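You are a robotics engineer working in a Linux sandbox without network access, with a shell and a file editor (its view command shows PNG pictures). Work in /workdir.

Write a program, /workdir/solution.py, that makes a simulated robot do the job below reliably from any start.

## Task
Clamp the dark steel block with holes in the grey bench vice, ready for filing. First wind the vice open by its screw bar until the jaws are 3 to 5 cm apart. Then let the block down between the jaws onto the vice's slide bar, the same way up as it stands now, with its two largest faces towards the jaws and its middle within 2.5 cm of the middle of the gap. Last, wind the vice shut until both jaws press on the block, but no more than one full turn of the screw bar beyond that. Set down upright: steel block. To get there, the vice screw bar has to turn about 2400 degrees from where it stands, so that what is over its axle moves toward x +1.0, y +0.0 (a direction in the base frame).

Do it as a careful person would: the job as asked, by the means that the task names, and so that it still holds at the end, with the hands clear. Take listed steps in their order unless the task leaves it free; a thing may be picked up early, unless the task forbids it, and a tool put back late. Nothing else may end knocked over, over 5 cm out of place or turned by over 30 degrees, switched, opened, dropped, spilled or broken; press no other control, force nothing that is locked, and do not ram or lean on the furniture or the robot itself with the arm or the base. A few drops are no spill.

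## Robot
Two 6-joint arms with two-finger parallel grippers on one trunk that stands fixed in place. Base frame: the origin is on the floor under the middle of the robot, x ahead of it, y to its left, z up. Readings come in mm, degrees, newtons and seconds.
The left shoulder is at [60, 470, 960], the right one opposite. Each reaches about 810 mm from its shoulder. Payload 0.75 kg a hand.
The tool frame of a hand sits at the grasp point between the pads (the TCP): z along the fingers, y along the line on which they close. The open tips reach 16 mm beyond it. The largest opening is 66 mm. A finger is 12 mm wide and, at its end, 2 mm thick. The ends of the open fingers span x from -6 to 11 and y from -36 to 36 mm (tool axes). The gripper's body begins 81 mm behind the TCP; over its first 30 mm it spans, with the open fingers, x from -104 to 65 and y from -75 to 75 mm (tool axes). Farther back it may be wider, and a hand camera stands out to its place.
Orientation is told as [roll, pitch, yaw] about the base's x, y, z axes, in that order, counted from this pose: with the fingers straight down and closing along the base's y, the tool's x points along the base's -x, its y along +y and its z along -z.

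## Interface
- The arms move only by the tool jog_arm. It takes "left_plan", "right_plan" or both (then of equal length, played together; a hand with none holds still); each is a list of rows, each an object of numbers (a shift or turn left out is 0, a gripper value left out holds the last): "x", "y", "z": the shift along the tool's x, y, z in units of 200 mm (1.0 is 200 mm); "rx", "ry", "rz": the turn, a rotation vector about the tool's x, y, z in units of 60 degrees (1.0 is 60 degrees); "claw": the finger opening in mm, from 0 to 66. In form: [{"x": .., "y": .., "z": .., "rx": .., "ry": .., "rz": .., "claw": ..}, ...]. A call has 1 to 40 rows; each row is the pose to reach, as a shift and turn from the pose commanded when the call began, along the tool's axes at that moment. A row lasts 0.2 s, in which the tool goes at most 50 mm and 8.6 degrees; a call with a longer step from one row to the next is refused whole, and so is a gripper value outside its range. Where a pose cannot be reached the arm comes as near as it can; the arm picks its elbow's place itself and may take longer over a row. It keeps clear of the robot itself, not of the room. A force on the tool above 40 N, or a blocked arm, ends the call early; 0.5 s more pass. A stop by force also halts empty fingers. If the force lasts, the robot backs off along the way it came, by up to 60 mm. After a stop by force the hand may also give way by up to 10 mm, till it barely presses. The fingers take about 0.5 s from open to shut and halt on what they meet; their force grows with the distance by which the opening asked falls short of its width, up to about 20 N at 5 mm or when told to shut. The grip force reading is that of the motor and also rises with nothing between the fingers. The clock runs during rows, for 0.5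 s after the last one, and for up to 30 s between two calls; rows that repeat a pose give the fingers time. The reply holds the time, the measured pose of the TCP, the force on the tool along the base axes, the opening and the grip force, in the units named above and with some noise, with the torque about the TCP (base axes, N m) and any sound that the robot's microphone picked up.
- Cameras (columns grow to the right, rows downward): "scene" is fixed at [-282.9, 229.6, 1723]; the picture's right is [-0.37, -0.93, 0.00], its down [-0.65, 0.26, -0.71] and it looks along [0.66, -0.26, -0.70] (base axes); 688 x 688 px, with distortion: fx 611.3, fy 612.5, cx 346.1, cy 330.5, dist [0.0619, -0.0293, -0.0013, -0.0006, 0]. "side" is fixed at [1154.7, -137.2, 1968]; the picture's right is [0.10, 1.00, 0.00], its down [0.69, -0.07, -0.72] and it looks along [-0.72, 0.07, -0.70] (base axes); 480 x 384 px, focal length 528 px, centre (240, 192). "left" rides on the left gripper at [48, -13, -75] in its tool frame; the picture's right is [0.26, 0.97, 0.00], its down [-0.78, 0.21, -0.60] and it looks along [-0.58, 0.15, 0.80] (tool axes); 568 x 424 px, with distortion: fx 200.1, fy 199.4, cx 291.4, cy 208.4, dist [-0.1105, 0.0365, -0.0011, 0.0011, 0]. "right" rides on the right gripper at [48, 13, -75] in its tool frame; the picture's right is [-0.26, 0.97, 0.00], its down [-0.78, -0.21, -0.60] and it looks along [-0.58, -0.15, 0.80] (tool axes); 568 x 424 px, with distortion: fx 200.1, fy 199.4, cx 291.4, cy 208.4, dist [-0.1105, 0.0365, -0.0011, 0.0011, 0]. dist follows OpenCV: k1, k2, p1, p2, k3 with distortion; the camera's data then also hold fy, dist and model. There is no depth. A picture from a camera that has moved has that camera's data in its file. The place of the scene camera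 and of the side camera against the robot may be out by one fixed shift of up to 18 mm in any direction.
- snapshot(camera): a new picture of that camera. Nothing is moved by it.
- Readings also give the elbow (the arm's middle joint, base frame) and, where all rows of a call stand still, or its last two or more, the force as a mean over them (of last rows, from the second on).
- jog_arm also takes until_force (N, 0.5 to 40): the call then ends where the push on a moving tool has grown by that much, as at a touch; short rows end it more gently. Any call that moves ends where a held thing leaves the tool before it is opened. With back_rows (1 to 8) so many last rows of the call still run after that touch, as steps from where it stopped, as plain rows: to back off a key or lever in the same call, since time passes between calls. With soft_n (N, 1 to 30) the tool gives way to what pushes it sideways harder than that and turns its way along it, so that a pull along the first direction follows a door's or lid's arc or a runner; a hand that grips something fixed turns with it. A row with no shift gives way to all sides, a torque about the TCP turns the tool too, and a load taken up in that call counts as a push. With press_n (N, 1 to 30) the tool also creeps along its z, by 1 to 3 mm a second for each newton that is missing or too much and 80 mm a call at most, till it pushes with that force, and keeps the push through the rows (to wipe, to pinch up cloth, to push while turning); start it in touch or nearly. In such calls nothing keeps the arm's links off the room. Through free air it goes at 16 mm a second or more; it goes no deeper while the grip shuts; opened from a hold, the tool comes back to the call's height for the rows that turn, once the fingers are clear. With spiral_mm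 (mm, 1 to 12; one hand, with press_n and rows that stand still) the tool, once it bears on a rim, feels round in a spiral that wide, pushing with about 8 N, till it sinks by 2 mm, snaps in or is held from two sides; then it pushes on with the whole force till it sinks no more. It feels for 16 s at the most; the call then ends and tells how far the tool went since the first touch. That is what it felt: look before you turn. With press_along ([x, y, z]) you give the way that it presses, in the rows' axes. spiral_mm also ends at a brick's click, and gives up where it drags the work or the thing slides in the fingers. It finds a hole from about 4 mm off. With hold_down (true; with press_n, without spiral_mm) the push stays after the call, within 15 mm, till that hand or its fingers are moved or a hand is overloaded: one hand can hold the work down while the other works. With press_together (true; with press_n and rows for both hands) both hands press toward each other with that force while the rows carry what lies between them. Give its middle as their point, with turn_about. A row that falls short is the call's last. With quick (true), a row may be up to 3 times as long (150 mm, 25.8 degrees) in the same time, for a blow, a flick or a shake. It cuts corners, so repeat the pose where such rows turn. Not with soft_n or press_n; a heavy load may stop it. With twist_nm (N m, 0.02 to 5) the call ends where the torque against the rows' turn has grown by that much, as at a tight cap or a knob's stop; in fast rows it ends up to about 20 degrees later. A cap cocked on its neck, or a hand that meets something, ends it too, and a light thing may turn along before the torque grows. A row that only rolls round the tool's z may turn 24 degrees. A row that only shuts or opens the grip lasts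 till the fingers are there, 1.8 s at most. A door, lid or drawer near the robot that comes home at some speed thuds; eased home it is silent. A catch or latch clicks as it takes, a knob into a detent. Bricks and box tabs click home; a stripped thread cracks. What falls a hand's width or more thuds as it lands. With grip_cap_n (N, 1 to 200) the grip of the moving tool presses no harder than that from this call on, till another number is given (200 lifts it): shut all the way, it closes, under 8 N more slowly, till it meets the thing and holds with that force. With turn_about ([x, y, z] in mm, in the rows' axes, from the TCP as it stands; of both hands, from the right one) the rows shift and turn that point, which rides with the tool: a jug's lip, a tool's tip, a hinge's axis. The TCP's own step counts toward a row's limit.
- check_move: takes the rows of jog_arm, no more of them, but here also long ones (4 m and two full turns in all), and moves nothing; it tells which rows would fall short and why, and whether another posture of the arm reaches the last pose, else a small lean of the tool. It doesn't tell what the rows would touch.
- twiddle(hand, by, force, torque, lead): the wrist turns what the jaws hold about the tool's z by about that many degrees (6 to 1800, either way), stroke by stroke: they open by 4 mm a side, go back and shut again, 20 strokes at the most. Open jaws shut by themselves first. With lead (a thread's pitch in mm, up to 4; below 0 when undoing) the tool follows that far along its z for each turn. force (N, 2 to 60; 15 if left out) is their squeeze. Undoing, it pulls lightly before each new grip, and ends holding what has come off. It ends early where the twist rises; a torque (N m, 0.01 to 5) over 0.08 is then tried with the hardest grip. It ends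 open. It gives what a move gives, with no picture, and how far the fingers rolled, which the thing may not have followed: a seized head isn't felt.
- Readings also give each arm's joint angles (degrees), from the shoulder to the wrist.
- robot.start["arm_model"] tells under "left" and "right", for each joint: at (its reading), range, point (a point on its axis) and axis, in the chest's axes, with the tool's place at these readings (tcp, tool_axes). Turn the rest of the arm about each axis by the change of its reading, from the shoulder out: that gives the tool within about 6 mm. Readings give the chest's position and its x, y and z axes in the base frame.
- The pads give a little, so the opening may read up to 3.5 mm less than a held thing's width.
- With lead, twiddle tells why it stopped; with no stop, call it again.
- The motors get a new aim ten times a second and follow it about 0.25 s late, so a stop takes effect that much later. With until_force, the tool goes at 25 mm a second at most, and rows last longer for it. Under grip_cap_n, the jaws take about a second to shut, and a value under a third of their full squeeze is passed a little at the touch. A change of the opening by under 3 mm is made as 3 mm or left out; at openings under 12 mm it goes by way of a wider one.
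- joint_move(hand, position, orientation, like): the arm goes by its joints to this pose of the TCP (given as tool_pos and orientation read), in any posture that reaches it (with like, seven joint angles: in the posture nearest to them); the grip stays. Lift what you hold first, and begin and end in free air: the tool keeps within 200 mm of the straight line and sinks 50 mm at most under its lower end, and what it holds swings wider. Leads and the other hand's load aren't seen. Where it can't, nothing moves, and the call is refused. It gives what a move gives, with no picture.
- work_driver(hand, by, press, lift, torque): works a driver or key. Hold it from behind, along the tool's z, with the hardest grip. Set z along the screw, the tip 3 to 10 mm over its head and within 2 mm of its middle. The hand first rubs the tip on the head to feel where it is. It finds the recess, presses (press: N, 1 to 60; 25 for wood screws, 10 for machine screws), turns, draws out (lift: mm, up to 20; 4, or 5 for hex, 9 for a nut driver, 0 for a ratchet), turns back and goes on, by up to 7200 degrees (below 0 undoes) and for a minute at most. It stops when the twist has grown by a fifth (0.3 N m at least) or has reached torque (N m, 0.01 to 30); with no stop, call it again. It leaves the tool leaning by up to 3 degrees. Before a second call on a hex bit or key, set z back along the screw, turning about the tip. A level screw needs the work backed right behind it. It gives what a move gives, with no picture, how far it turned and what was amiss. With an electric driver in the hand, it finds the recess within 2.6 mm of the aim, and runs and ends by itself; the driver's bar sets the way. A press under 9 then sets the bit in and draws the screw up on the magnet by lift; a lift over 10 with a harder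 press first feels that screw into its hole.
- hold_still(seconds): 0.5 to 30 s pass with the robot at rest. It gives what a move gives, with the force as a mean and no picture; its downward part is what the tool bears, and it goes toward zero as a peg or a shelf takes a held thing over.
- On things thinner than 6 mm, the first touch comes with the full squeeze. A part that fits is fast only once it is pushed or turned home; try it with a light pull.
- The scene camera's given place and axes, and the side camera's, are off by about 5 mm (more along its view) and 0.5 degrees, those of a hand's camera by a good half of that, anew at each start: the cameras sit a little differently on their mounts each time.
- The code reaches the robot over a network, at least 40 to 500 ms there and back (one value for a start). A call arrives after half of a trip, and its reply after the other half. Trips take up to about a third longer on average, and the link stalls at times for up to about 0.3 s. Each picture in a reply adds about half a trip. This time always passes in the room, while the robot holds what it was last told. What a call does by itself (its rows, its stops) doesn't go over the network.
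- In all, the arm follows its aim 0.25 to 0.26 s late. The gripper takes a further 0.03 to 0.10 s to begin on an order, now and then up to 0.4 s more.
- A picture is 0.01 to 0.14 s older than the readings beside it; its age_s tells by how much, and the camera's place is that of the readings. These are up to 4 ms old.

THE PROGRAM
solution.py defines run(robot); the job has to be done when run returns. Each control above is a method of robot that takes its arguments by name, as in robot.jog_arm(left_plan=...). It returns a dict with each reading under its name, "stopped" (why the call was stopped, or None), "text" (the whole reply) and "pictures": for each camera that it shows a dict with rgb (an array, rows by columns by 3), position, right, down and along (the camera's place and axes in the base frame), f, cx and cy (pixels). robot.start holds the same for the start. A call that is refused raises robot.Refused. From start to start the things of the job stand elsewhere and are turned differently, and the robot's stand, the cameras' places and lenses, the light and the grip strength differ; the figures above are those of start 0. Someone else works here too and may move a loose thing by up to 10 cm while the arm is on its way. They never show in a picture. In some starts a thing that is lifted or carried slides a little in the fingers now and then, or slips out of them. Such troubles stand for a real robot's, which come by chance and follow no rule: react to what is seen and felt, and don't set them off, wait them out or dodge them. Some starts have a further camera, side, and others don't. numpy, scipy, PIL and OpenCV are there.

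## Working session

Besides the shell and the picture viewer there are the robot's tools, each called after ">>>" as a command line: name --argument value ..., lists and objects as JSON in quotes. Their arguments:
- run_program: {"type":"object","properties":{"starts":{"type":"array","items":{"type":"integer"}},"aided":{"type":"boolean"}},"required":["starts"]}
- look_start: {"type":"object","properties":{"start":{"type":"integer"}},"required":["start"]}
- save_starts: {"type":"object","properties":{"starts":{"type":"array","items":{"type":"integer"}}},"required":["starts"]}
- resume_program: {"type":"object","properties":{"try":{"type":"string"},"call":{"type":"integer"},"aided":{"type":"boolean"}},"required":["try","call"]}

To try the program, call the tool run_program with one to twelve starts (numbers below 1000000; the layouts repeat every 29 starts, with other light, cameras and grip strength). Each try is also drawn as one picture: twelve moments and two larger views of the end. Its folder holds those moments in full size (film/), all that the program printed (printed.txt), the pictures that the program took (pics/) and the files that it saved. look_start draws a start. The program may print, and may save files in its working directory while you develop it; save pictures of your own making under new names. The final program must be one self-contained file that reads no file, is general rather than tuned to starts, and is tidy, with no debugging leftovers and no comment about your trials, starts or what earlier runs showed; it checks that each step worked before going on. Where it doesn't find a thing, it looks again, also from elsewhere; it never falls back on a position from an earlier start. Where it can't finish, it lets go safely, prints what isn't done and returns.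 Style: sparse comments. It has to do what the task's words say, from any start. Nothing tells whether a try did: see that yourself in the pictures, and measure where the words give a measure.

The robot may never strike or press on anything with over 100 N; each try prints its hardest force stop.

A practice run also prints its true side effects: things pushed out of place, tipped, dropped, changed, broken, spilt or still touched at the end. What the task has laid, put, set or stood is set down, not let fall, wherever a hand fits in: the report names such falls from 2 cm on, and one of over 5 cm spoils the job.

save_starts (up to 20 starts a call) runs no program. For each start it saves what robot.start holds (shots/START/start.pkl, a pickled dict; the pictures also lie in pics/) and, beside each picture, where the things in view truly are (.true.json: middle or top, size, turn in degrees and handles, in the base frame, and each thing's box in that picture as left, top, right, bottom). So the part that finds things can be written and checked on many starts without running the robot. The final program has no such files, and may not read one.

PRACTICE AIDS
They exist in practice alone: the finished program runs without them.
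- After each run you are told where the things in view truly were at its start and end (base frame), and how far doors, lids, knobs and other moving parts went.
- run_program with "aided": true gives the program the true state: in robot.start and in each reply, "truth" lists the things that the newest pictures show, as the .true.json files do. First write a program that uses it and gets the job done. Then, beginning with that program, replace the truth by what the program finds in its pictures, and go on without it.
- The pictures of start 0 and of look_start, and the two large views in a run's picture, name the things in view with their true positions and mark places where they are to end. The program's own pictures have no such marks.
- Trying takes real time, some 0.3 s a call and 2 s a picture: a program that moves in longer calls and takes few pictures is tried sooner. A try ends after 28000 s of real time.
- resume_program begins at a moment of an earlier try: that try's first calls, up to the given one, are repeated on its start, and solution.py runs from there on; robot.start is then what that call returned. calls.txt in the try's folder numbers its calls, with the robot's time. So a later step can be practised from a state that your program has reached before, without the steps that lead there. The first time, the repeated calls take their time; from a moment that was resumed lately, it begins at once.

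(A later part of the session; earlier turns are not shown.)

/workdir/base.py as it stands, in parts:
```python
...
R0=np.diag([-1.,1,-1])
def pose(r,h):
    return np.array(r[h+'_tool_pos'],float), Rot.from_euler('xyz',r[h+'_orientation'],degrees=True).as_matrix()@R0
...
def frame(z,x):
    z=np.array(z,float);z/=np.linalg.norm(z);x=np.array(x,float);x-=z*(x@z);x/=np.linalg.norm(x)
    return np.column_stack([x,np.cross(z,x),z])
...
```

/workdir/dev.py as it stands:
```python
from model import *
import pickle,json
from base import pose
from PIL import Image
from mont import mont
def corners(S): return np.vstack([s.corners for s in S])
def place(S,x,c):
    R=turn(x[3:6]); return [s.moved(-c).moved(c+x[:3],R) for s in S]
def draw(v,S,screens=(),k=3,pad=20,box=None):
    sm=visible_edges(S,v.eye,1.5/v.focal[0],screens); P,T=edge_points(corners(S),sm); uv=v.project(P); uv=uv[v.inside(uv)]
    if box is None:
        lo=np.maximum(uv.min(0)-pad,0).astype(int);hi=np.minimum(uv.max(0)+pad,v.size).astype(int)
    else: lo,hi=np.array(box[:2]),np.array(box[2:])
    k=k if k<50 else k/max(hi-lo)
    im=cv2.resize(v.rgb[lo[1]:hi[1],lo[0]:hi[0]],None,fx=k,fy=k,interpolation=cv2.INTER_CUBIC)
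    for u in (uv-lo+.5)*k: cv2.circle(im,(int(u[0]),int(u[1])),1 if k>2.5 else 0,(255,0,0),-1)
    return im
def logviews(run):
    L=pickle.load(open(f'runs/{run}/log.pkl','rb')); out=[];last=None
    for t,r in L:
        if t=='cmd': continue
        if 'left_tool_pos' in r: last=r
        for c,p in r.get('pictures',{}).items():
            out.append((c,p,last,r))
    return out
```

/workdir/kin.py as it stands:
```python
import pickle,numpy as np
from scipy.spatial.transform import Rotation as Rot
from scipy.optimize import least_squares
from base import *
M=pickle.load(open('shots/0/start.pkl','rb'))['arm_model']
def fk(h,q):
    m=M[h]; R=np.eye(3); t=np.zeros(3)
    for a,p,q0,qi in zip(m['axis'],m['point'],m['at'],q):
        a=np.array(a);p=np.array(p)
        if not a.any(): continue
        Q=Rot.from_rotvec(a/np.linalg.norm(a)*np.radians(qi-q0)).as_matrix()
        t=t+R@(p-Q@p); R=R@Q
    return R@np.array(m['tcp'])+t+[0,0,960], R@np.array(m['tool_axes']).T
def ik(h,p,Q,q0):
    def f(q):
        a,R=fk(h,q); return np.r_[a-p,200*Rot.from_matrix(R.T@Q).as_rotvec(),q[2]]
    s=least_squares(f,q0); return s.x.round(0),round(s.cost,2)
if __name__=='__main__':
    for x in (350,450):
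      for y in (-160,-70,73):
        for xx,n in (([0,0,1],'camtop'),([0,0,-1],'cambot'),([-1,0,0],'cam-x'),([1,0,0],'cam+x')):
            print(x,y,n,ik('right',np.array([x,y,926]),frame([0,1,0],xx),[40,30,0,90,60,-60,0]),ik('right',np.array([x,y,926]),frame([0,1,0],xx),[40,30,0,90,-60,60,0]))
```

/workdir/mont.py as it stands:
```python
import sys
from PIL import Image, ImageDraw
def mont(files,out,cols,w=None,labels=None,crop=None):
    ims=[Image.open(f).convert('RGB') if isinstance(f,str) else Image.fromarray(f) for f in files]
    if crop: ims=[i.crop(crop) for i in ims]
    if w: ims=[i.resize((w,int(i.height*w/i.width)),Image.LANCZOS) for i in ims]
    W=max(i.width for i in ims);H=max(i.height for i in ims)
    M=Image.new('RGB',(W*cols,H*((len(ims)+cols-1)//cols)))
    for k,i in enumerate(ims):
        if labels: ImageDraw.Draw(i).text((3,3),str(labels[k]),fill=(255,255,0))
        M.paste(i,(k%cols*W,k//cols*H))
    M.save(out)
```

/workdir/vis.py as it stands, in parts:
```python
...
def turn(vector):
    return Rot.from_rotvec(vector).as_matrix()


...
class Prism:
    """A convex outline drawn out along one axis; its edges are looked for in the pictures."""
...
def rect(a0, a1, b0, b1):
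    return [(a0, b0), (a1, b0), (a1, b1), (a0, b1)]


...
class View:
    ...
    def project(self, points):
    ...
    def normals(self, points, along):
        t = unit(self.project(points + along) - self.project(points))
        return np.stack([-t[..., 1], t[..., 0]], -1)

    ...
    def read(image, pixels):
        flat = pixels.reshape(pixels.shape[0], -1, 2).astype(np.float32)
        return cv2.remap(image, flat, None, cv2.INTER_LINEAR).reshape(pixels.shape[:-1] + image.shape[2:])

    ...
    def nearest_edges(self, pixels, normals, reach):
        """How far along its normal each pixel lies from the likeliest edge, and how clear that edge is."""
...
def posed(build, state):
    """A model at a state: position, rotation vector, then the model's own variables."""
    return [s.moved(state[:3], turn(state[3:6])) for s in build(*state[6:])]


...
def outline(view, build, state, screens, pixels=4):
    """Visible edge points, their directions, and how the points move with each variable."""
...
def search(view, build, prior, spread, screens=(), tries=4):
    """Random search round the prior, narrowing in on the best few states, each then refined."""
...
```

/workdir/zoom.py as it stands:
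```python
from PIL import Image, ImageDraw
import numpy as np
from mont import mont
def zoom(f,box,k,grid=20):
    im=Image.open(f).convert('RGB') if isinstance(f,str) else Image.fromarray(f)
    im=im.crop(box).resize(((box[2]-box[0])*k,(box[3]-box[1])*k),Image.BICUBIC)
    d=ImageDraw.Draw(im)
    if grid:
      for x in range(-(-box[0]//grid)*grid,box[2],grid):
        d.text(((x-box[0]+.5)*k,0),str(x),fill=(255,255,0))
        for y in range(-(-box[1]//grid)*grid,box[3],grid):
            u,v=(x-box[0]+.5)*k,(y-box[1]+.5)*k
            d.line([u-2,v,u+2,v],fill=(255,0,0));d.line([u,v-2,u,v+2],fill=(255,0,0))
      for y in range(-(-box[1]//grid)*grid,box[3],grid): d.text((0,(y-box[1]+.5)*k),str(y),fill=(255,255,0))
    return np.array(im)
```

View /workdir/v/a.png

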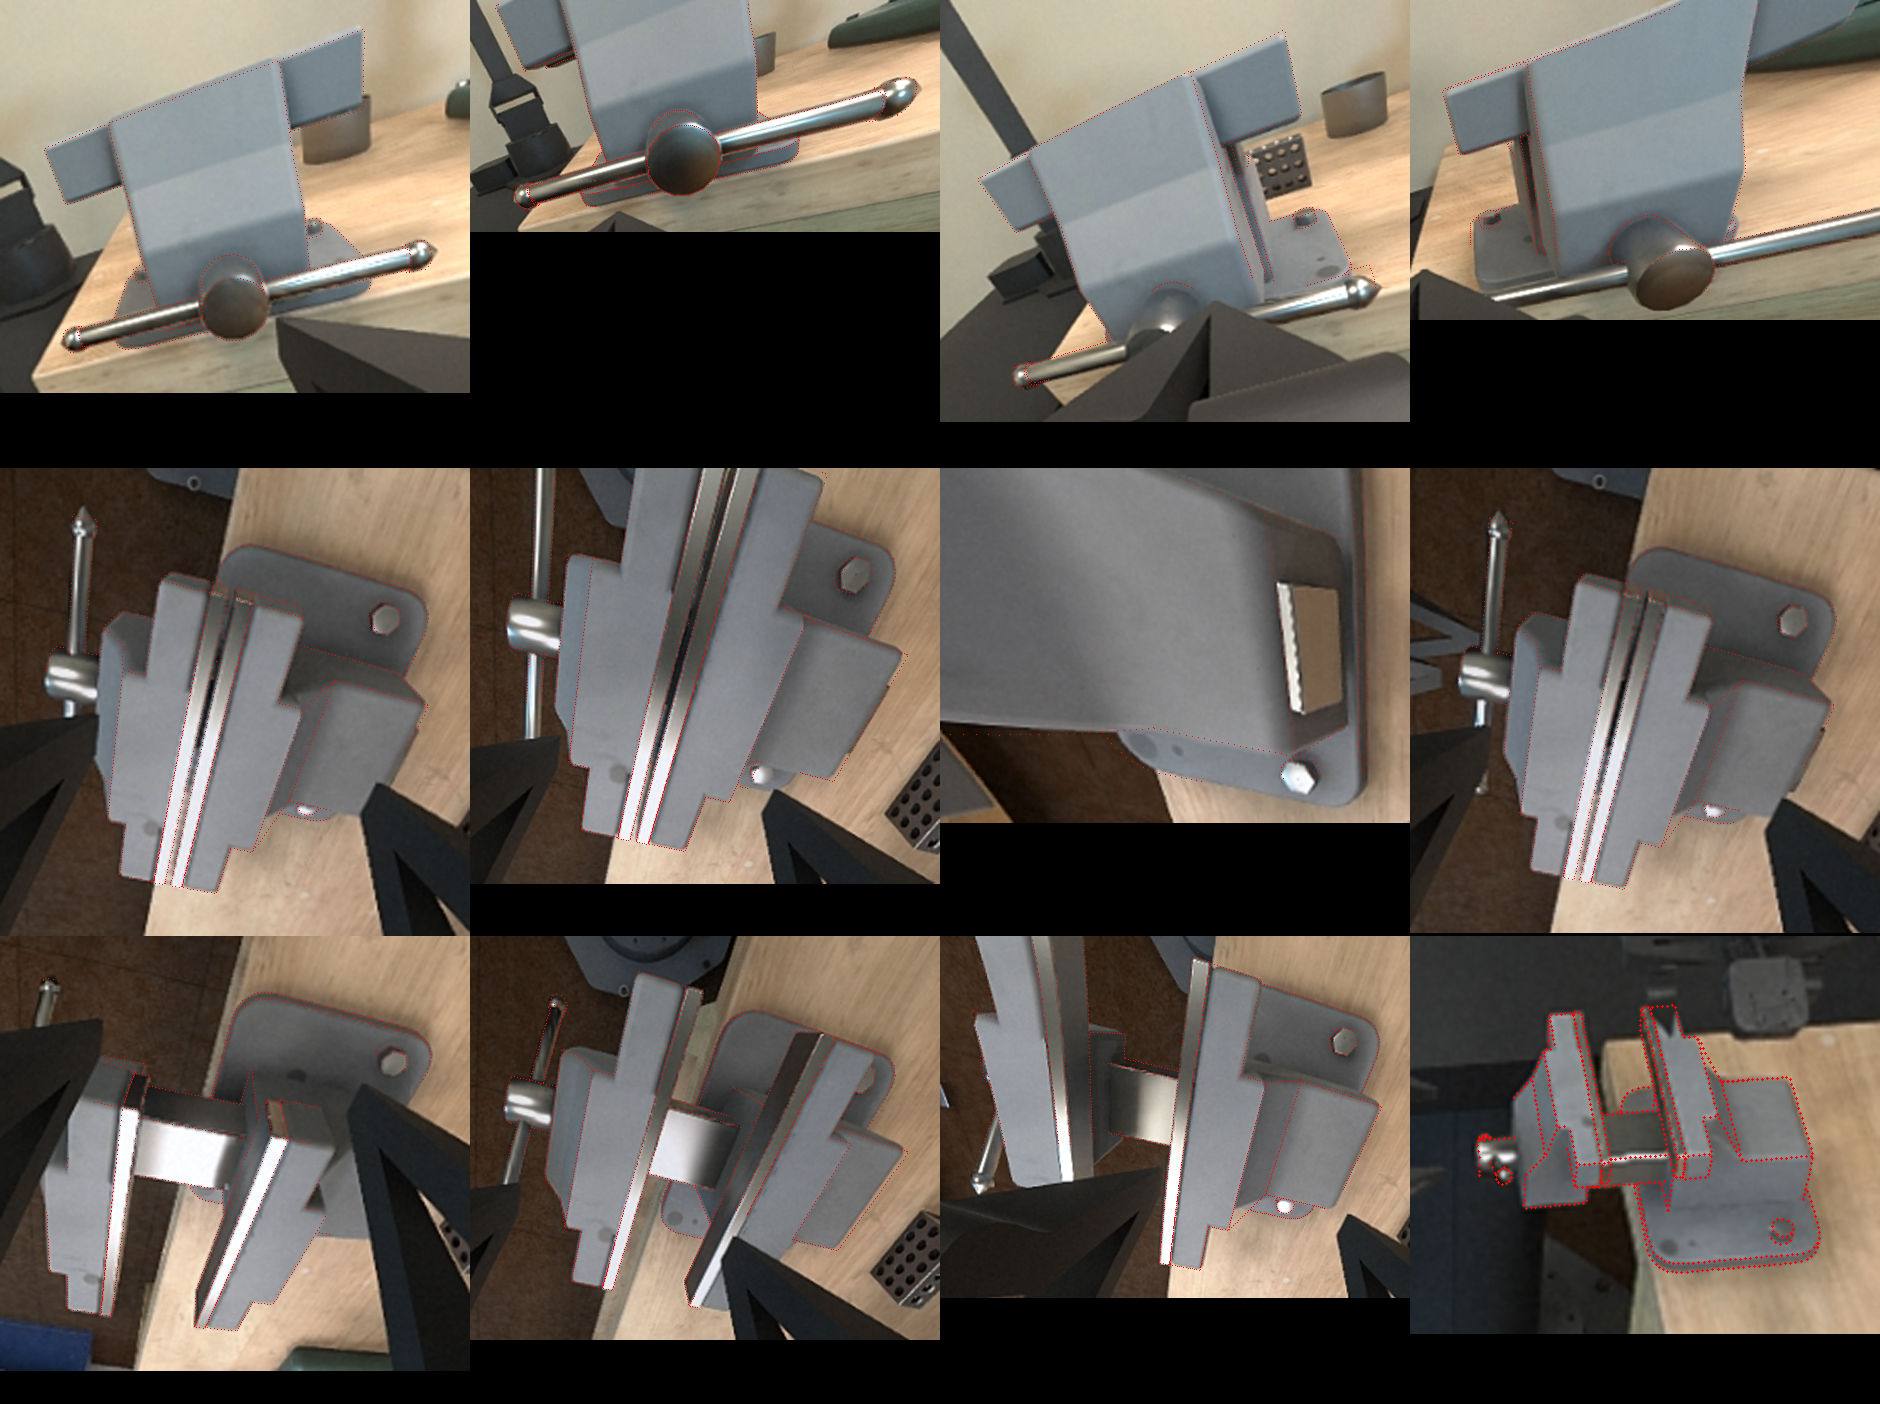

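```bash
cd /workdir; python3 -c "
from zoom import *
def g(f):
    a=np.array(Image.open(f).convert('RGB'))/255.; return (a**.5*255).astype(np.uint8)
P='runs/003_start0/pics/'
mont([zoom(g(P+'002_right.png'),(0,130,568,424),2,40)[:,:1000],zoom(g(P+'033_left.png'),(0,130,568,424),2,40)[:,:1000],zoom(g('runs/004_start0/pics/017_right.png'),(0,130,568,424),2,40)[:,:1000],zoom(g(P+'007_right.png'),(0,130,568,424),2,40)[:,:1000]],'v/a.png',2)
"
```

```text
(no output)
```

View /workdir/v/a.png

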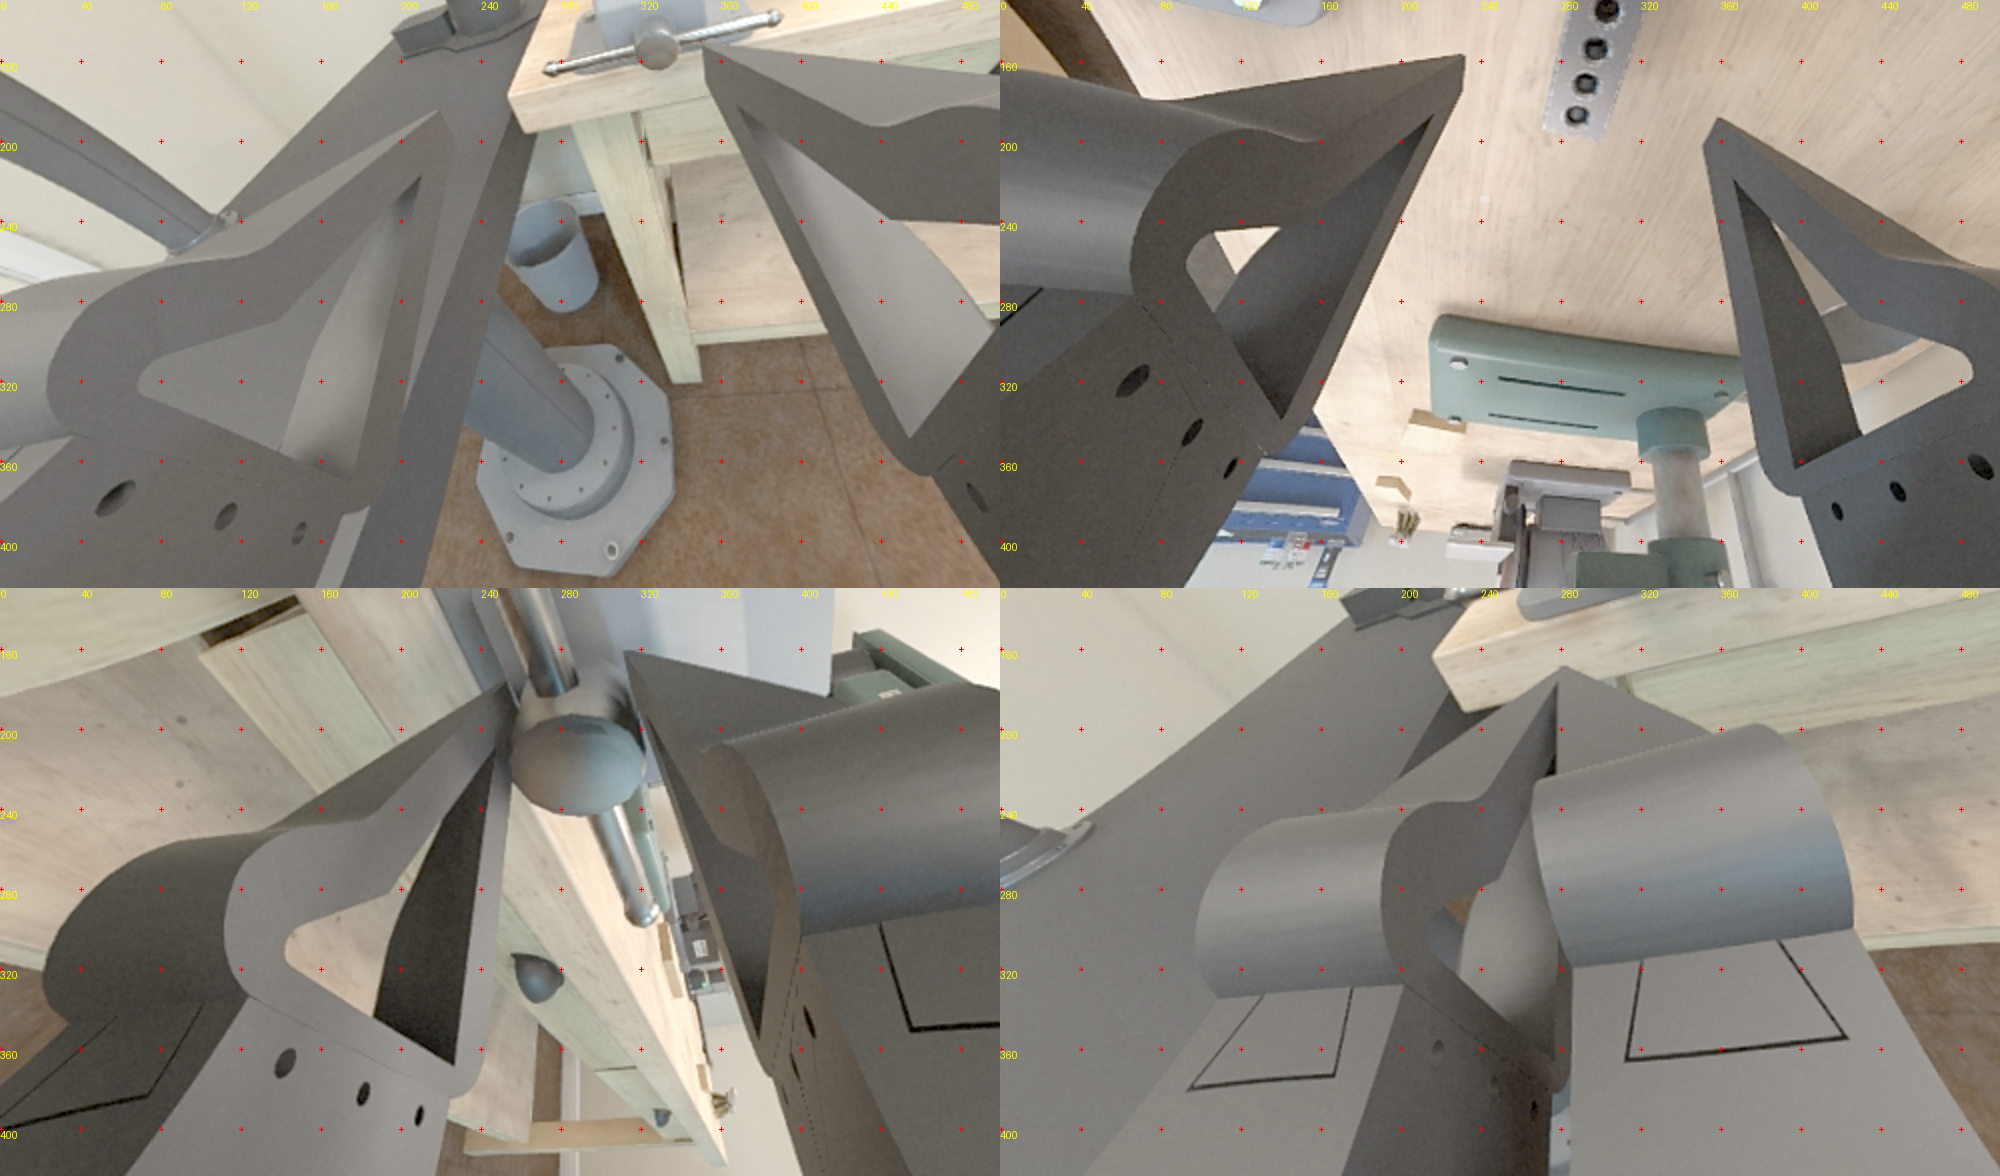

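```bash
cd /workdir; cat > tri.py <<'E'
from dev import *
from scipy.optimize import least_squares
d=pickle.load(open('shots/0/start.pkl','rb'))
def toolcam(h):
    v=View(d['pictures'][h]);p,R=pose(d,h); v.eye=R.T@(v.eye-p); v.axes=R.T@v.axes; return v
vr=toolcam('right');vl=toolcam('left');print(vr.eye,vl.eye)
def px(X,Y): return np.array([(X%1000)/2-.5,(Y%588)/2+129.5])
O={'A':[(vr,66,-1,439,110),(vr,66,1,703,43),(vr,29.3,-1,505,683),(vr,29.3,1,624,650),(vr,0,1,1563,667),(vl,66,-1,1464,54),(vl,66,1,1718,117)],
'B':[(vr,66,-1,455,140),(vr,66,1,705,80),(vl,66,-1,1465,88),(vl,66,1,1703,147)],
'C':[(vr,66,-1,421,175),(vr,66,1,740,105),(vr,29.3,-1,494,750),(vl,66,-1,1433,113),(vl,66,1,1734,179)],
'D':[(vr,66,-1,350,480),(vr,66,1,909,436),(vr,29.3,-1,455,1066),(vr,29.3,1,760,1040),(vl,66,-1,1283,420),(vl,66,1,1795,470)],
'K':[(vr,66,1,880,127),(vl,66,-1,1315,141),(vr,29.3,-1,357,820),(vr,0,-1,1470,800)],
'h1':[(vr,66,-1,116,497),(vr,29.3,-1,285,1062),(vl,66,-1,1132,380),(vl,66,1,1980,466)],
'bulge':[(vr,66,-1,47,380),(vr,29.3,-1,224,930),(vr,0,-1,1381,890),(vl,66,-1,1130,265)],
'foot':[(vr,66,-1,372,500),(vr,66,1,910,470),(vl,66,-1,1295,445),(vl,66,1,1772,487)],
'E':[(vr,29.3,-1,262,832),(vr,0,-1,1352,810),(vr,66,-1,165,257)],
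'E2':[(vr,29.3,1,829,697),(vr,0,1,1720,735),(vl,66,-1,1160,98)],
'out':[(vr,0,1,1852,928),(vr,0,-1,1215,997),(vr,29.3,-1,65,1020)],
}
for k,o in O.items():
    f=lambda X:np.concatenate([v.project(np.array([X[0],s*(X[1]+g/2),X[2]]))-px(a,b) for v,g,s,a,b in o])
    s=least_squares(f,[0,0,0]);print(k,s.x.round(1),s.fun.round(0))
E
python3 tri.py
```

```text
[ 47.63752702  12.91242728 -74.31174363] [ 48.1687567  -12.26265117 -74.63623962]
A [11.6 -2.3  6.2] [ 2.  0.  4.  1.  6. -1.  0.  2. -2.  1. -4. -4.  2. -3.]
B [ 7.  -6.1 -1.5] [ 1.  1. -1.  3. -1. -1.  2. -3.]
C [  8.1  -2.4 -14.2] [ 1.  1.  1.  1.  7. -2. -4. -2.  4. -1.]
D [-10.9   3.3 -59. ] [  6.  -2.   1.  -3.  10.  -3.  -5.  -2. -13.   3.   4.   2.]
K [ 19.2   5.2 -40.6] [  4.   0. -18.  -6.  16.  -2.  13.  -2.]
h1 [ 19.7  -1.2 -65.8] [10. -9. 25. -8. -8.  3. 20.  5.]
bulge [ 28.5   0.7 -61.4] [  5.  -2.  19.   1.  34.  10. -26. -25.]
foot [-13.4   0.6 -60.9] [ 5. -2. -9. -6. -9.  5.  5.  4.]
E [ 21.1  24.3 -40.6] [ 1. -2. -0.  0. -0.  1.]
E2 [ 18.   20.9 -36.2] [ 6.  6. -3. -0.  3. -5.]
out [ 23.6  22.2 -63.3] [ 1. -1.  4. -0. -2.  1.]
```

```bash
cd /workdir; cat >> tri.py <<'E'
del O['K'],O['bulge']
ks=list(O);e0=[vr.eye.copy(),vl.eye.copy()];a0=[vr.axes.copy(),vl.axes.copy()]
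def f(x):
    for i,v in enumerate((vr,vl)): v.eye=e0[i]+x[6*i:6*i+3]; v.axes=turn(x[6*i+3:6*i+6])@a0[i]
    r=[x[:12]/np.tile([2,2,2,.005,.005,.005],2),x[12:14]/[2,2]]
    for j,k in enumerate(ks):
        X=x[14+3*j:17+3*j]
        r+=[v.project(np.array([X[0],s*(X[1]+(g+{66:0,29.3:x[12],0:x[13]}[g])/2),X[2]]))-px(a,b) for v,g,s,a,b in O[k]]
    return np.concatenate(r)
s=least_squares(f,np.r_[np.zeros(14),np.tile([0,0,-20],len(ks))],loss='soft_l1')
print(s.x[:14].round(3));print(dict(zip(ks,s.x[14:].reshape(-1,3).round(1).tolist())));print(s.fun[14:].round(0))
E
python3 tri.py | tail -12
```

```text
E [ 21.1  24.3 -40.6] [ 1. -2. -0.  0. -0.  1.]
E2 [ 18.   20.9 -36.2] [ 6.  6. -3. -0.  3. -5.]
out [ 23.6  22.2 -63.3] [ 1. -1.  4. -0. -2.  1.]
[-1.883e+00  1.869e+00  1.211e+00  0.000e+00  2.000e-03 -0.000e+00
  1.883e+00 -2.208e+00 -1.211e+00  1.000e-03 -2.000e-03 -0.000e+00
  7.650e-01  3.830e-01]
{'A': [8.4, -0.6, 12.4], 'B': [0.1, -1.6, 10.8], 'C': [1.8, 1.6, -4.9], 'D': [-16.5, 6.1, -57.4], 'h1': [11.8, 7.0, -63.7], 'foot': [-22.6, 5.5, -58.8], 'E': [19.5, 21.9, -39.5], 'E2': [19.8, 22.0, -39.5], 'out': [19.2, 24.8, -60.9]}
[-0. -0.  1.  1.  0. -1.  1.  0. -0. -0.  1.  1.  1. -0.  0. -0. -0.  1.
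 -0.  1.  0. -1.  0.  0. -0. -0.  0. -2. -1.  0.  0.  0.  0.  1.  0.  0.
 -0. -0. -1.  1. -0. -1. -0. -1. -0. -0. -0. -0.  0.  0. -0. -0.  1.  1.
 -5. -2. -2.  0.  1.  0.  0. -2. -0.  0.  0.  1. 17.  3. -1. -1.  1. -0.
 -0. -1. -1.  0.  1.  1.]
```

```bash
cd /workdir; cat > t2.py <<'E'
from kin import *
import re
def ik2(h,p,Q,q0):
    def f(q):
        a,R=fk(h,q); return np.r_[a-p,200*Rot.from_matrix(R.T@Q).as_rotvec(),q[2]]
    return least_squares(f,q0).x
np.set_printoptions(suppress=True,linewidth=150)
for run in ('004_start0','005_start0'):
    L=pickle.load(open(f'runs/{run}/log.pkl','rb')); prev=None;n=0;last=None
    for t,r in L:
        if t=='cmd':
            p,Q,q=r; qc=ik2('right',p,Q,q); qm=ik2('right',*pose(last,'right'),q)
            print((qc-qm).round(1),'moved',(np.array(q)-prev).round(1),'fk-q',(qm-q).round(1)); n+=1
            if n>8: break
        elif 'right_joint angles' in r:
            prev=np.array((last or r)['right_joint angles']); last=r
L=pickle.load(open('runs/003_start0/log.pkl','rb'))
hub=np.array([350,23,926.]);blk=np.array([397,337,905.]);Q=frame([0,1,0],[0,0,1])
C=[('right',hub+d,Q) for d in ([0,-200,80],[0,-120,40],[0,-100,0],[0,-50,0],[60,-60,60],[-60,-60,60],[0,-60,120],[0,-150,60])]+[('left',hub+d,R0) for d in([-40,80,170],[-100,80,130],[20,80,130],[-40,200,130])]+[('left',blk+d,R0) for d in([-30,0,150],[0,0,80])]
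last=pickle.load(open('shots/0/start.pkl','rb'))
for (h,p,Q),(t,r) in zip(C,[x for x in L if x[0]!='snap']):
    q=r[h+'_joint angles'];qc=ik2(h,p,Q,q); qm=ik2(h,*pose(r,h),q)
    print(h,(qc-qm).round(1),'moved',(np.array(q)-last[h+'_joint angles']).round(1),(pose(r,h)[0]-p).round(1)); last=r
E
python3 t2.py
```

```text
[ 0.2 -0.1  0.  -0.7  0.4  0.1 -0.6] moved [ 18.   20.5   0.  -16.2  17.2  -6.9 -97.3] fk-q [ 0.  -0.1 -0.   0.1  0.1 -0.  -0.1]
[ 0.2 -0.3 -0.  -0.5  0.5  0.1 -0.3] moved [ 0.2  0.1  0.  -0.7  0.2  0.  -0.8] fk-q [ 0.  -0.   0.  -0.   0.  -0.  -0.1]
[ 0.3  0.1  0.  -0.9  0.6 -0.1 -0.2] moved [ 3.3  1.7  0.  -3.5  2.4 -2.9  1.1] fk-q [ 0.  -0.1 -0.   0.  -0.1 -0.   0.1]
[ 0.1 -0.   0.  -1.   0.3  0.2 -0.5] moved [ 0.5  0.1  0.  -0.9  0.9 -0.6  0. ] fk-q [ 0.   0.  -0.  -0.  -0.   0.   0.1]
[ 0.2 -0.  -0.  -0.9  0.5 -0.2  0.2] moved [ 2.3  1.8  0.  -3.3  1.1 -2.1  0.4] fk-q [ 0.  -0.   0.   0.  -0.  -0.  -0.1]
[ 0.1 -0.2 -0.  -0.8  0.3  0.  -0.2] moved [ 0.3  0.2  0.  -1.   0.7 -0.5  0.6] fk-q [ 0.1 -0.   0.   0.  -0.   0.1 -0.1]
[ 0.3 -0.1  0.  -0.5  0.5  0.1 -0.8] moved [ 17.5  21.1   0.  -17.3  16.6  -7.  -96.8] fk-q [ 0.   0.1 -0.   0.  -0.   0.1  0.1]
[ 0.2 -0.6 -0.  -0.8  0.2  0.  -0.2] moved [ 0.2  0.1  0.  -0.3  0.1 -0.6  0.3] fk-q [ 0.1  0.  -0.   0.   0.1  0.1 -0.1]
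[ 0.2 -1.4  0.  -0.6  0.1 -0.  -0.1] moved [ 0.1  0.   0.  -0.2  0.  -0.5  0.5] fk-q [-0.   0.  -0.  -0.   0.   0.1 -0. ]
[ 0.1 -2.2  0.  -0.3  0.   0.   0.2] moved [ 0.1  0.   0.  -0.1 -0.1 -0.4  0.3] fk-q [-0.  -0.1  0.   0.  -0.  -0.   0. ]
[ 0.2 -0.2  0.  -0.8  0.4 -0.2  0.1] moved [ 6.3  1.1  0.  -8.3  3.9 -6.4  2. ] fk-q [-0.  -0.  -0.  -0.  -0.   0.1  0. ]
[-0.  -0.2  0.  -0.5  0.3  0.7 -0.3] moved [ 0.2  2.3  0.  -0.8  0.8  0.5 -1.1] fk-q [ 0.   0.  -0.  -0.  -0.  -0.1  0.1]
[ 0.3 -0.2 -0.  -1.   0.4 -0.3  0.2] moved [ 4.5  1.1  0.  -6.2  3.3 -4.2  0.1] fk-q [ 0.   0.   0.  -0.1 -0.   0.   0. ]
[ 0.3 -0.2  0.  -0.8  0.7 -0.3 -0.1] moved [ 4.5  0.9  0.  -6.1  3.2 -4.1  0.3] fk-q [ 0.  -0.   0.  -0.1 -0.1 -0.  -0. ]
[ 0.2  0.2  0.  -0.9  0.7 -0.  -0.1] moved [ 4.6  0.7  0.  -6.2  3.  -4.3  0.5] fk-q [ 0.  0. -0. -0. -0. -0. -0.]
right [ 0.2 -0.1 -0.   0.3  0.6 -0.2  0.1] moved [ 17.8  31.1   0.   39.1 103.5 -29.6  36.9] [ 0.3 -0.6 -0.2]
right [ 0.4 -0.4 -0.  -0.5  0.7 -0.3 -0.1] moved [12.8 11.1  0.  -5.8 12.  -5.6 -6.6] [-1.7 -3.3 -5.4]
right [ 0.3 -0.2 -0.  -0.5  0.5  0.4 -0.3] moved [ 3.   7.8  0.  -2.9  4.1  0.3 -5.2] [-1.3 -2.8 -6.3]
right [-0.  -0.2 -0.  -1.   0.  -0.1  0.5] moved [ 6.4  3.   0.  -6.7  5.1 -4.3  1.2] [-3.8 -2.8 -6.6]
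right [-0.2 -2.5  0.  -1.1 -0.2 -0.   0.3] moved [ -6.1  -1.3   0.  -10.3 -10.3  -3.5  15.3] [ -4.   -0.9 -28.4]
right [ 0.1 -2.1 -0.   0.   0.4  0.  -0.2] moved [ 11.5 -12.3   0.   21.4  14.2  -1.2 -13.8] [  0.3   0.1 -18.1]
right [-0.1 -2.3  0.  -0.7  0.2 -0.  -0.2] moved [ -6.4  -2.3   0.  -11.7 -12.2  -4.3  16.8] [ -0.6   0.7 -24.2]
right [ 0.1 -0.4  0.   0.3  0.3  0.5 -0.6] moved [-12.7   0.1   0.   12.3  -5.2  13.8 -10.7] [ 1.9  0.4 -3.6]
left [ 0.3  0.4  0.  -0.3  0.1 -0.8  0.4] moved [  6.6  23.1   0.  -18.    0.   -4.9   6.6] [-0.6  4.9  1.7]
left [ 0.  -1.7  0.   0.5  0.1 -0.6  0.2] moved [  7.2  -6.    0.   18.7  -0.1 -11.5   7.1] [ 1.7 -1.7 -9.5]
left [-0.3 -0.2  0.   0.8  0.1 -0.7 -0.3] moved [-12.5  13.9   0.  -23.3   0.    7.9 -12.4] [-1.6 -1.1  2.3]
left [-0.2 -1.3 -0.   0.6  0.1 -0.3 -0.2] moved [ -5.3 -26.3   0.   38.7   0.  -11.6  -5.3] [ 2.1 -2.9 -5.1]
left [ 0.  -1.  -0.   0.1 -0.1 -0.1  0. ] moved [-21.4  -3.6   0.    4.3   0.2  -0.8 -21.4] [ 1.4 -0.8 -5.6]
left [ 0.1  0.7  0.   0.4 -0.2 -0.5  0.2] moved [ -2.    5.2   0.    5.1   0.1 -11.9  -2. ] [-0.2  0.2  6.5]
```

```bash
cd /workdir; cat > calf.py <<'E'
from dev import *
FP=dict(za=14,zb=12.5,xa=9,xb=0,yi=-.6,t=1.5,xa2=19.5,xb2=-15,yi2=4,yo2=22)
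def fingers(p,o):
    out=[]
    for s in(-1,1):
        f=Prism(rect(0,1,0,1),2,0,1)
        f.corners=np.array([[p['xb'],p['yi'],p['zb']],[p['xa'],p['yi'],p['za']],[p['xa'],p['yi']+p['t'],p['za']],[p['xb'],p['yi']+p['t'],p['zb']],
           [p['xb2'],p['yi2'],-38],[p['xa2'],p['yi2'],-38],[p['xa2'],p['yo2'],-38],[p['xb2'],p['yo2'],-38]],float)
        f.corners[:,1]=s*(f.corners[:,1]+o/2); out.append(f)
    return out
def roots(o): return [Prism(rect(-30,32,-70,-34),1,s*(o/2+2),s*(o/2+30)) for s in(-1,1)]
def toolview(pic,r,h):
    v=View(pic);p,R=pose(r,h); v.eye=R.T@(v.eye-p); v.axes=R.T@v.axes; return v
G=[]
for s in range(40):
    d=pickle.load(open(f'shots/{s}/start.pkl','rb'))
    for h in('left','right'):
        g=[(toolview(d['pictures'][h],d,h),66)]
        if s==0:
            for run in('003_start0','004_start0'):
                for c,p,last,r in logviews(run):
                    if c==h:
                        v=View(p);v.eye=g[0][0].eye;v.axes=g[0][0].axes; g.append((v,last[h+'_opening']))
        G.append(g)
        if s<4: print(g[0][0].eye)
keys=list(FP);p0=np.array(list(FP.values()),float);p=p0.copy()
sp=np.array([2,2,2,.005,.005,.005])
X=[]
for g in G:
    v,o=g[0]; x,q=search(v,lambda:fingers(FP,o),np.zeros(6),sp,roots(o),2); X.append(x)
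for it,reach in enumerate((5,4,3,3,2,2)):
    H=np.eye(len(p))/4.**2; gg=(p0-p)/4.**2; keep=[];Q=[]
    for g,x in zip(G,X):
        A=0;bb=0
        for v,o in g:
            build=lambda*a:fingers(dict(zip(keys,a)),o)
            P,T,S=outline(v,build,np.r_[x,p],roots(o),3)
            uv=v.project(P);n=v.normals(P,T)
            small=np.r_[[.1]*3,[1e-3]*3,[.1]*len(p)]
            J=((v.project(P+S*small[:,None,None])-uv)*n).sum(-1).T/small
            sh,cl=v.nearest_edges(uv,n,reach)
            w=cl/(1+(sh/(.35*reach))**2)*.2
            A=A+J.T@(J*w[:,None]);bb=bb+J.T@(w*sh);Q.append((cl*np.exp(-(sh/1.2)**2)).mean())
        A[:6,:6]+=np.diag(sp**-2.);bb[:6]+=-x/sp**2
        Ai=np.linalg.inv(A[:6,:6])
        H+=A[6:,6:]-A[6:,:6]@Ai@A[:6,6:]; gg+=bb[6:]-A[6:,:6]@Ai@bb[:6]
        keep.append((Ai,A[:6,6:],bb[:6]))
    d=np.linalg.solve(H,gg);p+=d
    X=[x+Ai@(b6-B@d) for x,(Ai,B,b6) in zip(X,keep)]
    print(it,np.mean(Q),np.min(Q),flush=True)
FP=dict(zip(keys,p.round(1).tolist()));print(FP,np.sqrt(np.diag(np.linalg.inv(H))).round(1))
X=np.array(X);print(X.mean(0).round(2),X.std(0).round(3),X[:2].round(2))
mont([draw(G[i][j][0],posed(lambda:fingers(FP,G[i][j][1]),X[i]),roots(G[i][j][1]),k=1.4,box=(70,130,500,340)) for i,j in((0,0),(1,0),(1,3),(1,-1),(6,0),(9,0))],'v/a.png',3)
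E
time python3 calf.py
```

```text
[ 48.1687567  -12.26265117 -74.63623962]
[ 47.63752702  12.91242728 -74.31174363]
[ 48.69098801 -12.07926737 -74.63222485]
[ 48.36631021  13.15414868 -74.27084495]
[ 48.39099212 -12.54895468 -74.66000012]
[ 48.0431335   13.14685093 -74.3435783 ]
[ 49.10243993 -12.55395633 -74.98105476]
[ 48.21308742  13.3462956  -74.32539671]
0 0.6157503468015569 0.002687985870419274
1 0.6864441478087013 0.23465801322257313Traceback (most recent call last):
  File "/workdir/calf.py", line 41, in <module>
    sh,cl=v.nearest_edges(uv,n,reach)
          ~~~~~~~~~~~~~~~^^^^^^^^^^^^
  File "/workdir/vis.py", line 164, in nearest_edges
    e = self.strength(sum(self.read(self.tensor, line + k * tangents) for k in (-1.2, 0, 1.2)) / 3, normals[:, None])
                      ~~~^^^^^^^^^^^^^^^^^^^^^^^^^^^^^^^^^^^^^^^^^^^^^^^^^^^^^^^^^^^^^^^^^^^^^
  File "/workdir/vis.py", line 164, in <genexpr>
    e = self.strength(sum(self.read(self.tensor, line + k * tangents) for k in (-1.2, 0, 1.2)) / 3, normals[:, None])
                          ~~~~~~~~~^^^^^^^^^^^^^^^^^^^^^^^^^^^^^^^^^^
  File "/workdir/vis.py", line 130, in read
    flat = pixels.reshape(pixels.shape[0], -1, 2).astype(np.float32)
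           ~~~~~~~~~~~~~~^^^^^^^^^^^^^^^^^^^^^^^^
ValueError: cannot reshape array of size 0 into shape (0,newaxis,2)

real	0m47.377s
user	1m7.279s
sys	0m4.190s
```

View /workdir/v/a.png

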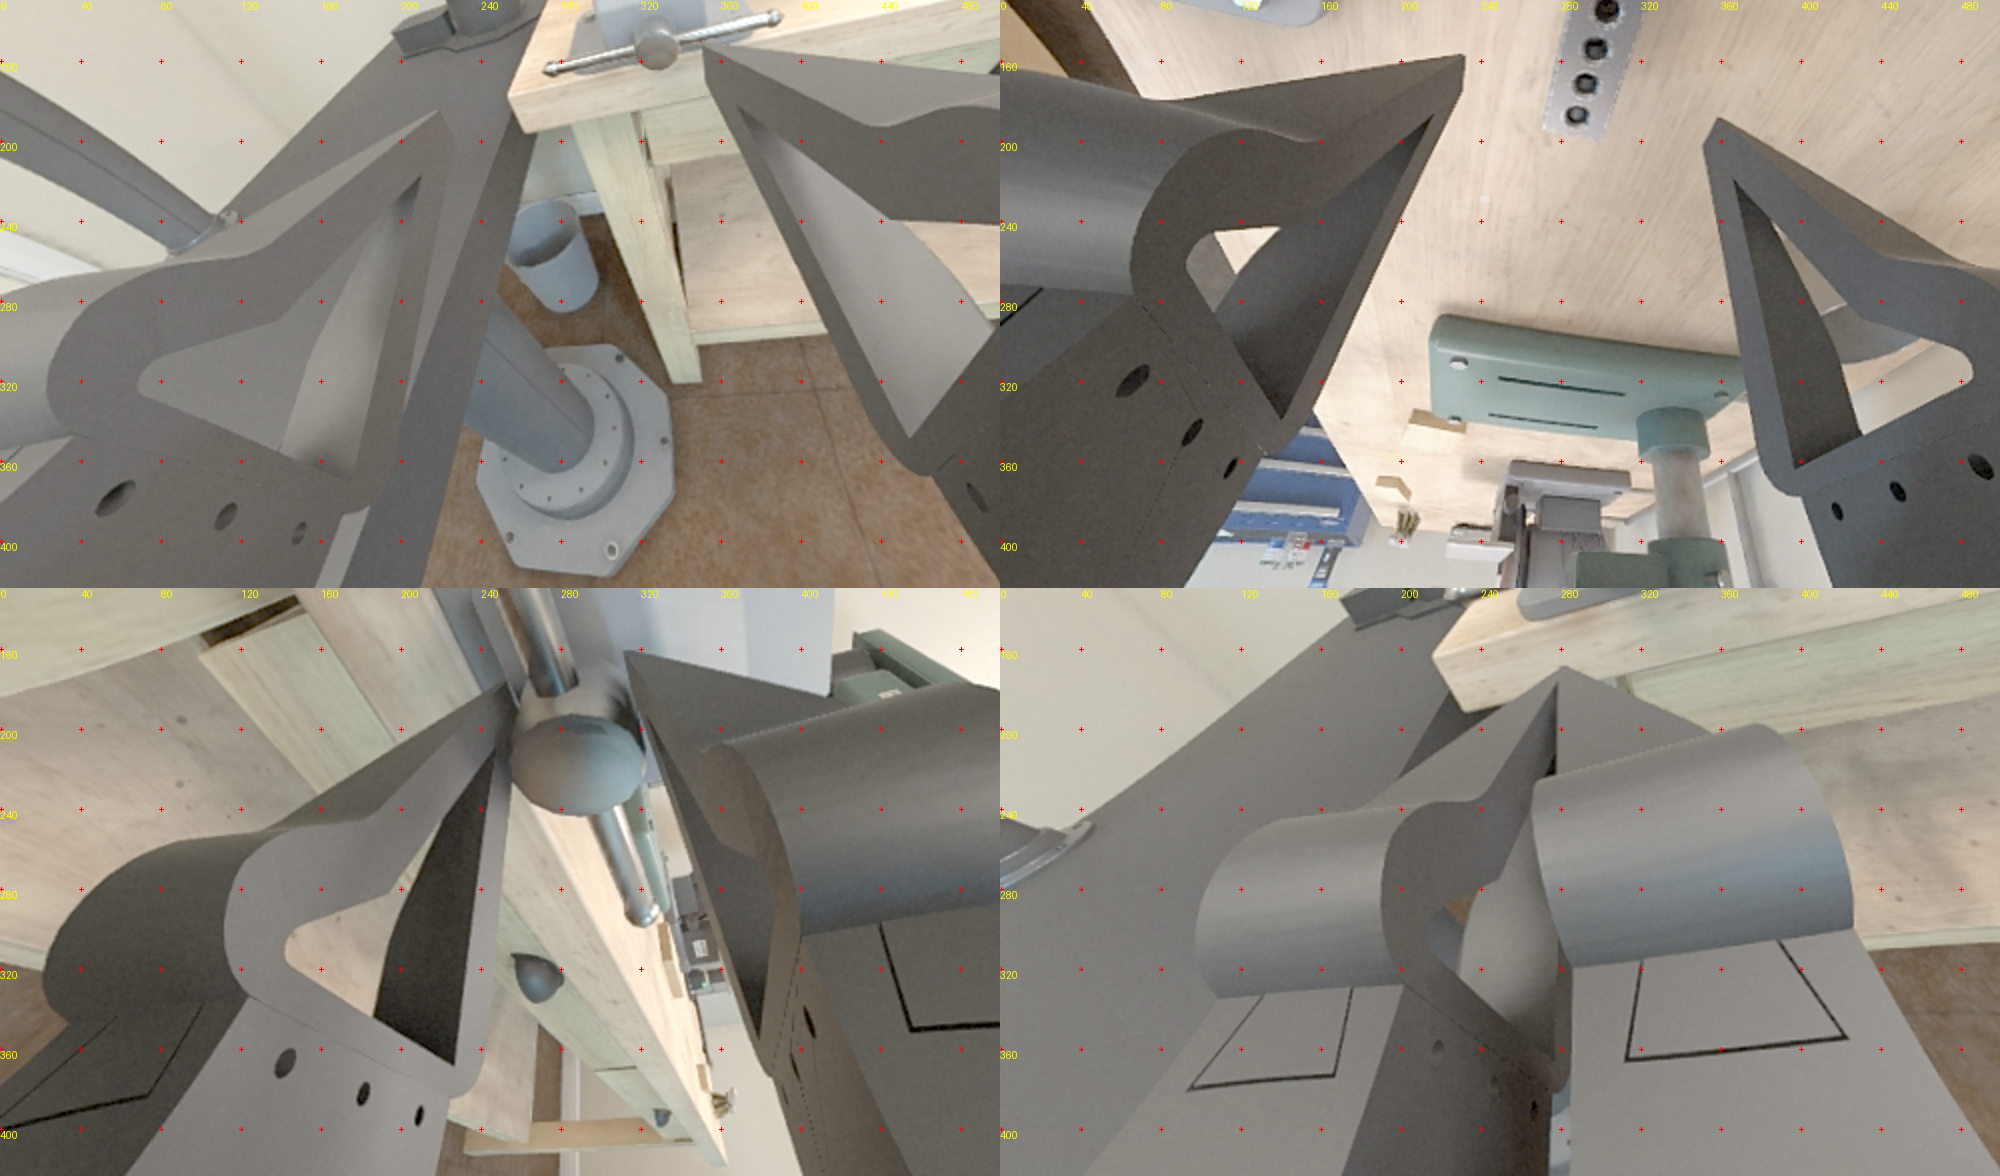

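```bash
cd /workdir; python3 - <<'E'
s=open('calf.py').read()
a=s.index("        f.corners=np.array(");b=s.index("        f.corners[:,1]=s*")
s=s[:a]+"""        far=np.array([[p['xb2'],p['yi2'],-38],[p['xa2'],p['yi2'],-38],[p['xa2'],p['yo2'],-38],[p['xb2'],p['yo2'],-38]],float)
        tip=np.array([[p['xb'],p['yi'],p['za']],[p['xa'],p['yi'],p['za']],[p['xa'],p['yi']+p['t'],p['za']],[p['xb'],p['yi']+p['t'],p['za']]])
        for i in(0,3): tip[i]+=(far[i]-tip[i])*(p['za']-p['zb'])/(p['za']+38)
        f.corners=np.vstack([tip,far])
"""+s[b:]
s=s.replace("            uv=v.project(P)","            if len(P)<5: continue\n            uv=v.project(P)").replace("        if s<4: print(g[0][0].eye)\n","").replace("g=[(toolview(d['pictures'][h],d,h),66)]","g=[(toolview(d['pictures'][h],d,h),66)]; g[0][0].eye=np.array([48,13 if h=='right' else -13,-75.])+(g[0][0].eye-[48,13 if h=='right' else -13,-75.])")
s=s.replace("roots(o),2); X.append(x)","roots(o),2); X.append(x); v.maps={}")
open('calf.py','w').write(s)
E
time python3 calf.py
```

```text
0 0.6049592107314151 0.44373672350877047
1 0.7035166606493013 0.331112945075517
2 0.6934133582724066 0.27413722301456417
3 0.685404080432224 0.2416927508657146
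4 0.6848121347343817 0.23704082993547557
5 0.6837165460360582 0.23089462735120386
{'za': 11.4, 'zb': 12.5, 'xa': 11.5, 'xb': 3.9, 'yi': -3.3, 't': -1.8, 'xa2': 20.6, 'xb2': -13.2, 'yi2': 1.3, 'yo2': 19.3} [3.5 4.  0.7 1.3 0.4 1.4 0.3 0.4 0.2 0.3]
[ 0.03 -0.32  0.19  0.   -0.    0.  ] [2.308e+00 1.962e+00 2.070e+00 1.000e-03 1.000e-03 2.000e-03] [[-2.44  1.43  0.37 -0.   -0.    0.  ]
 [ 0.67 -1.12 -1.94  0.   -0.   -0.  ]]
real	0m41.451s
user	1m2.992s
sys	0m2.204s
```

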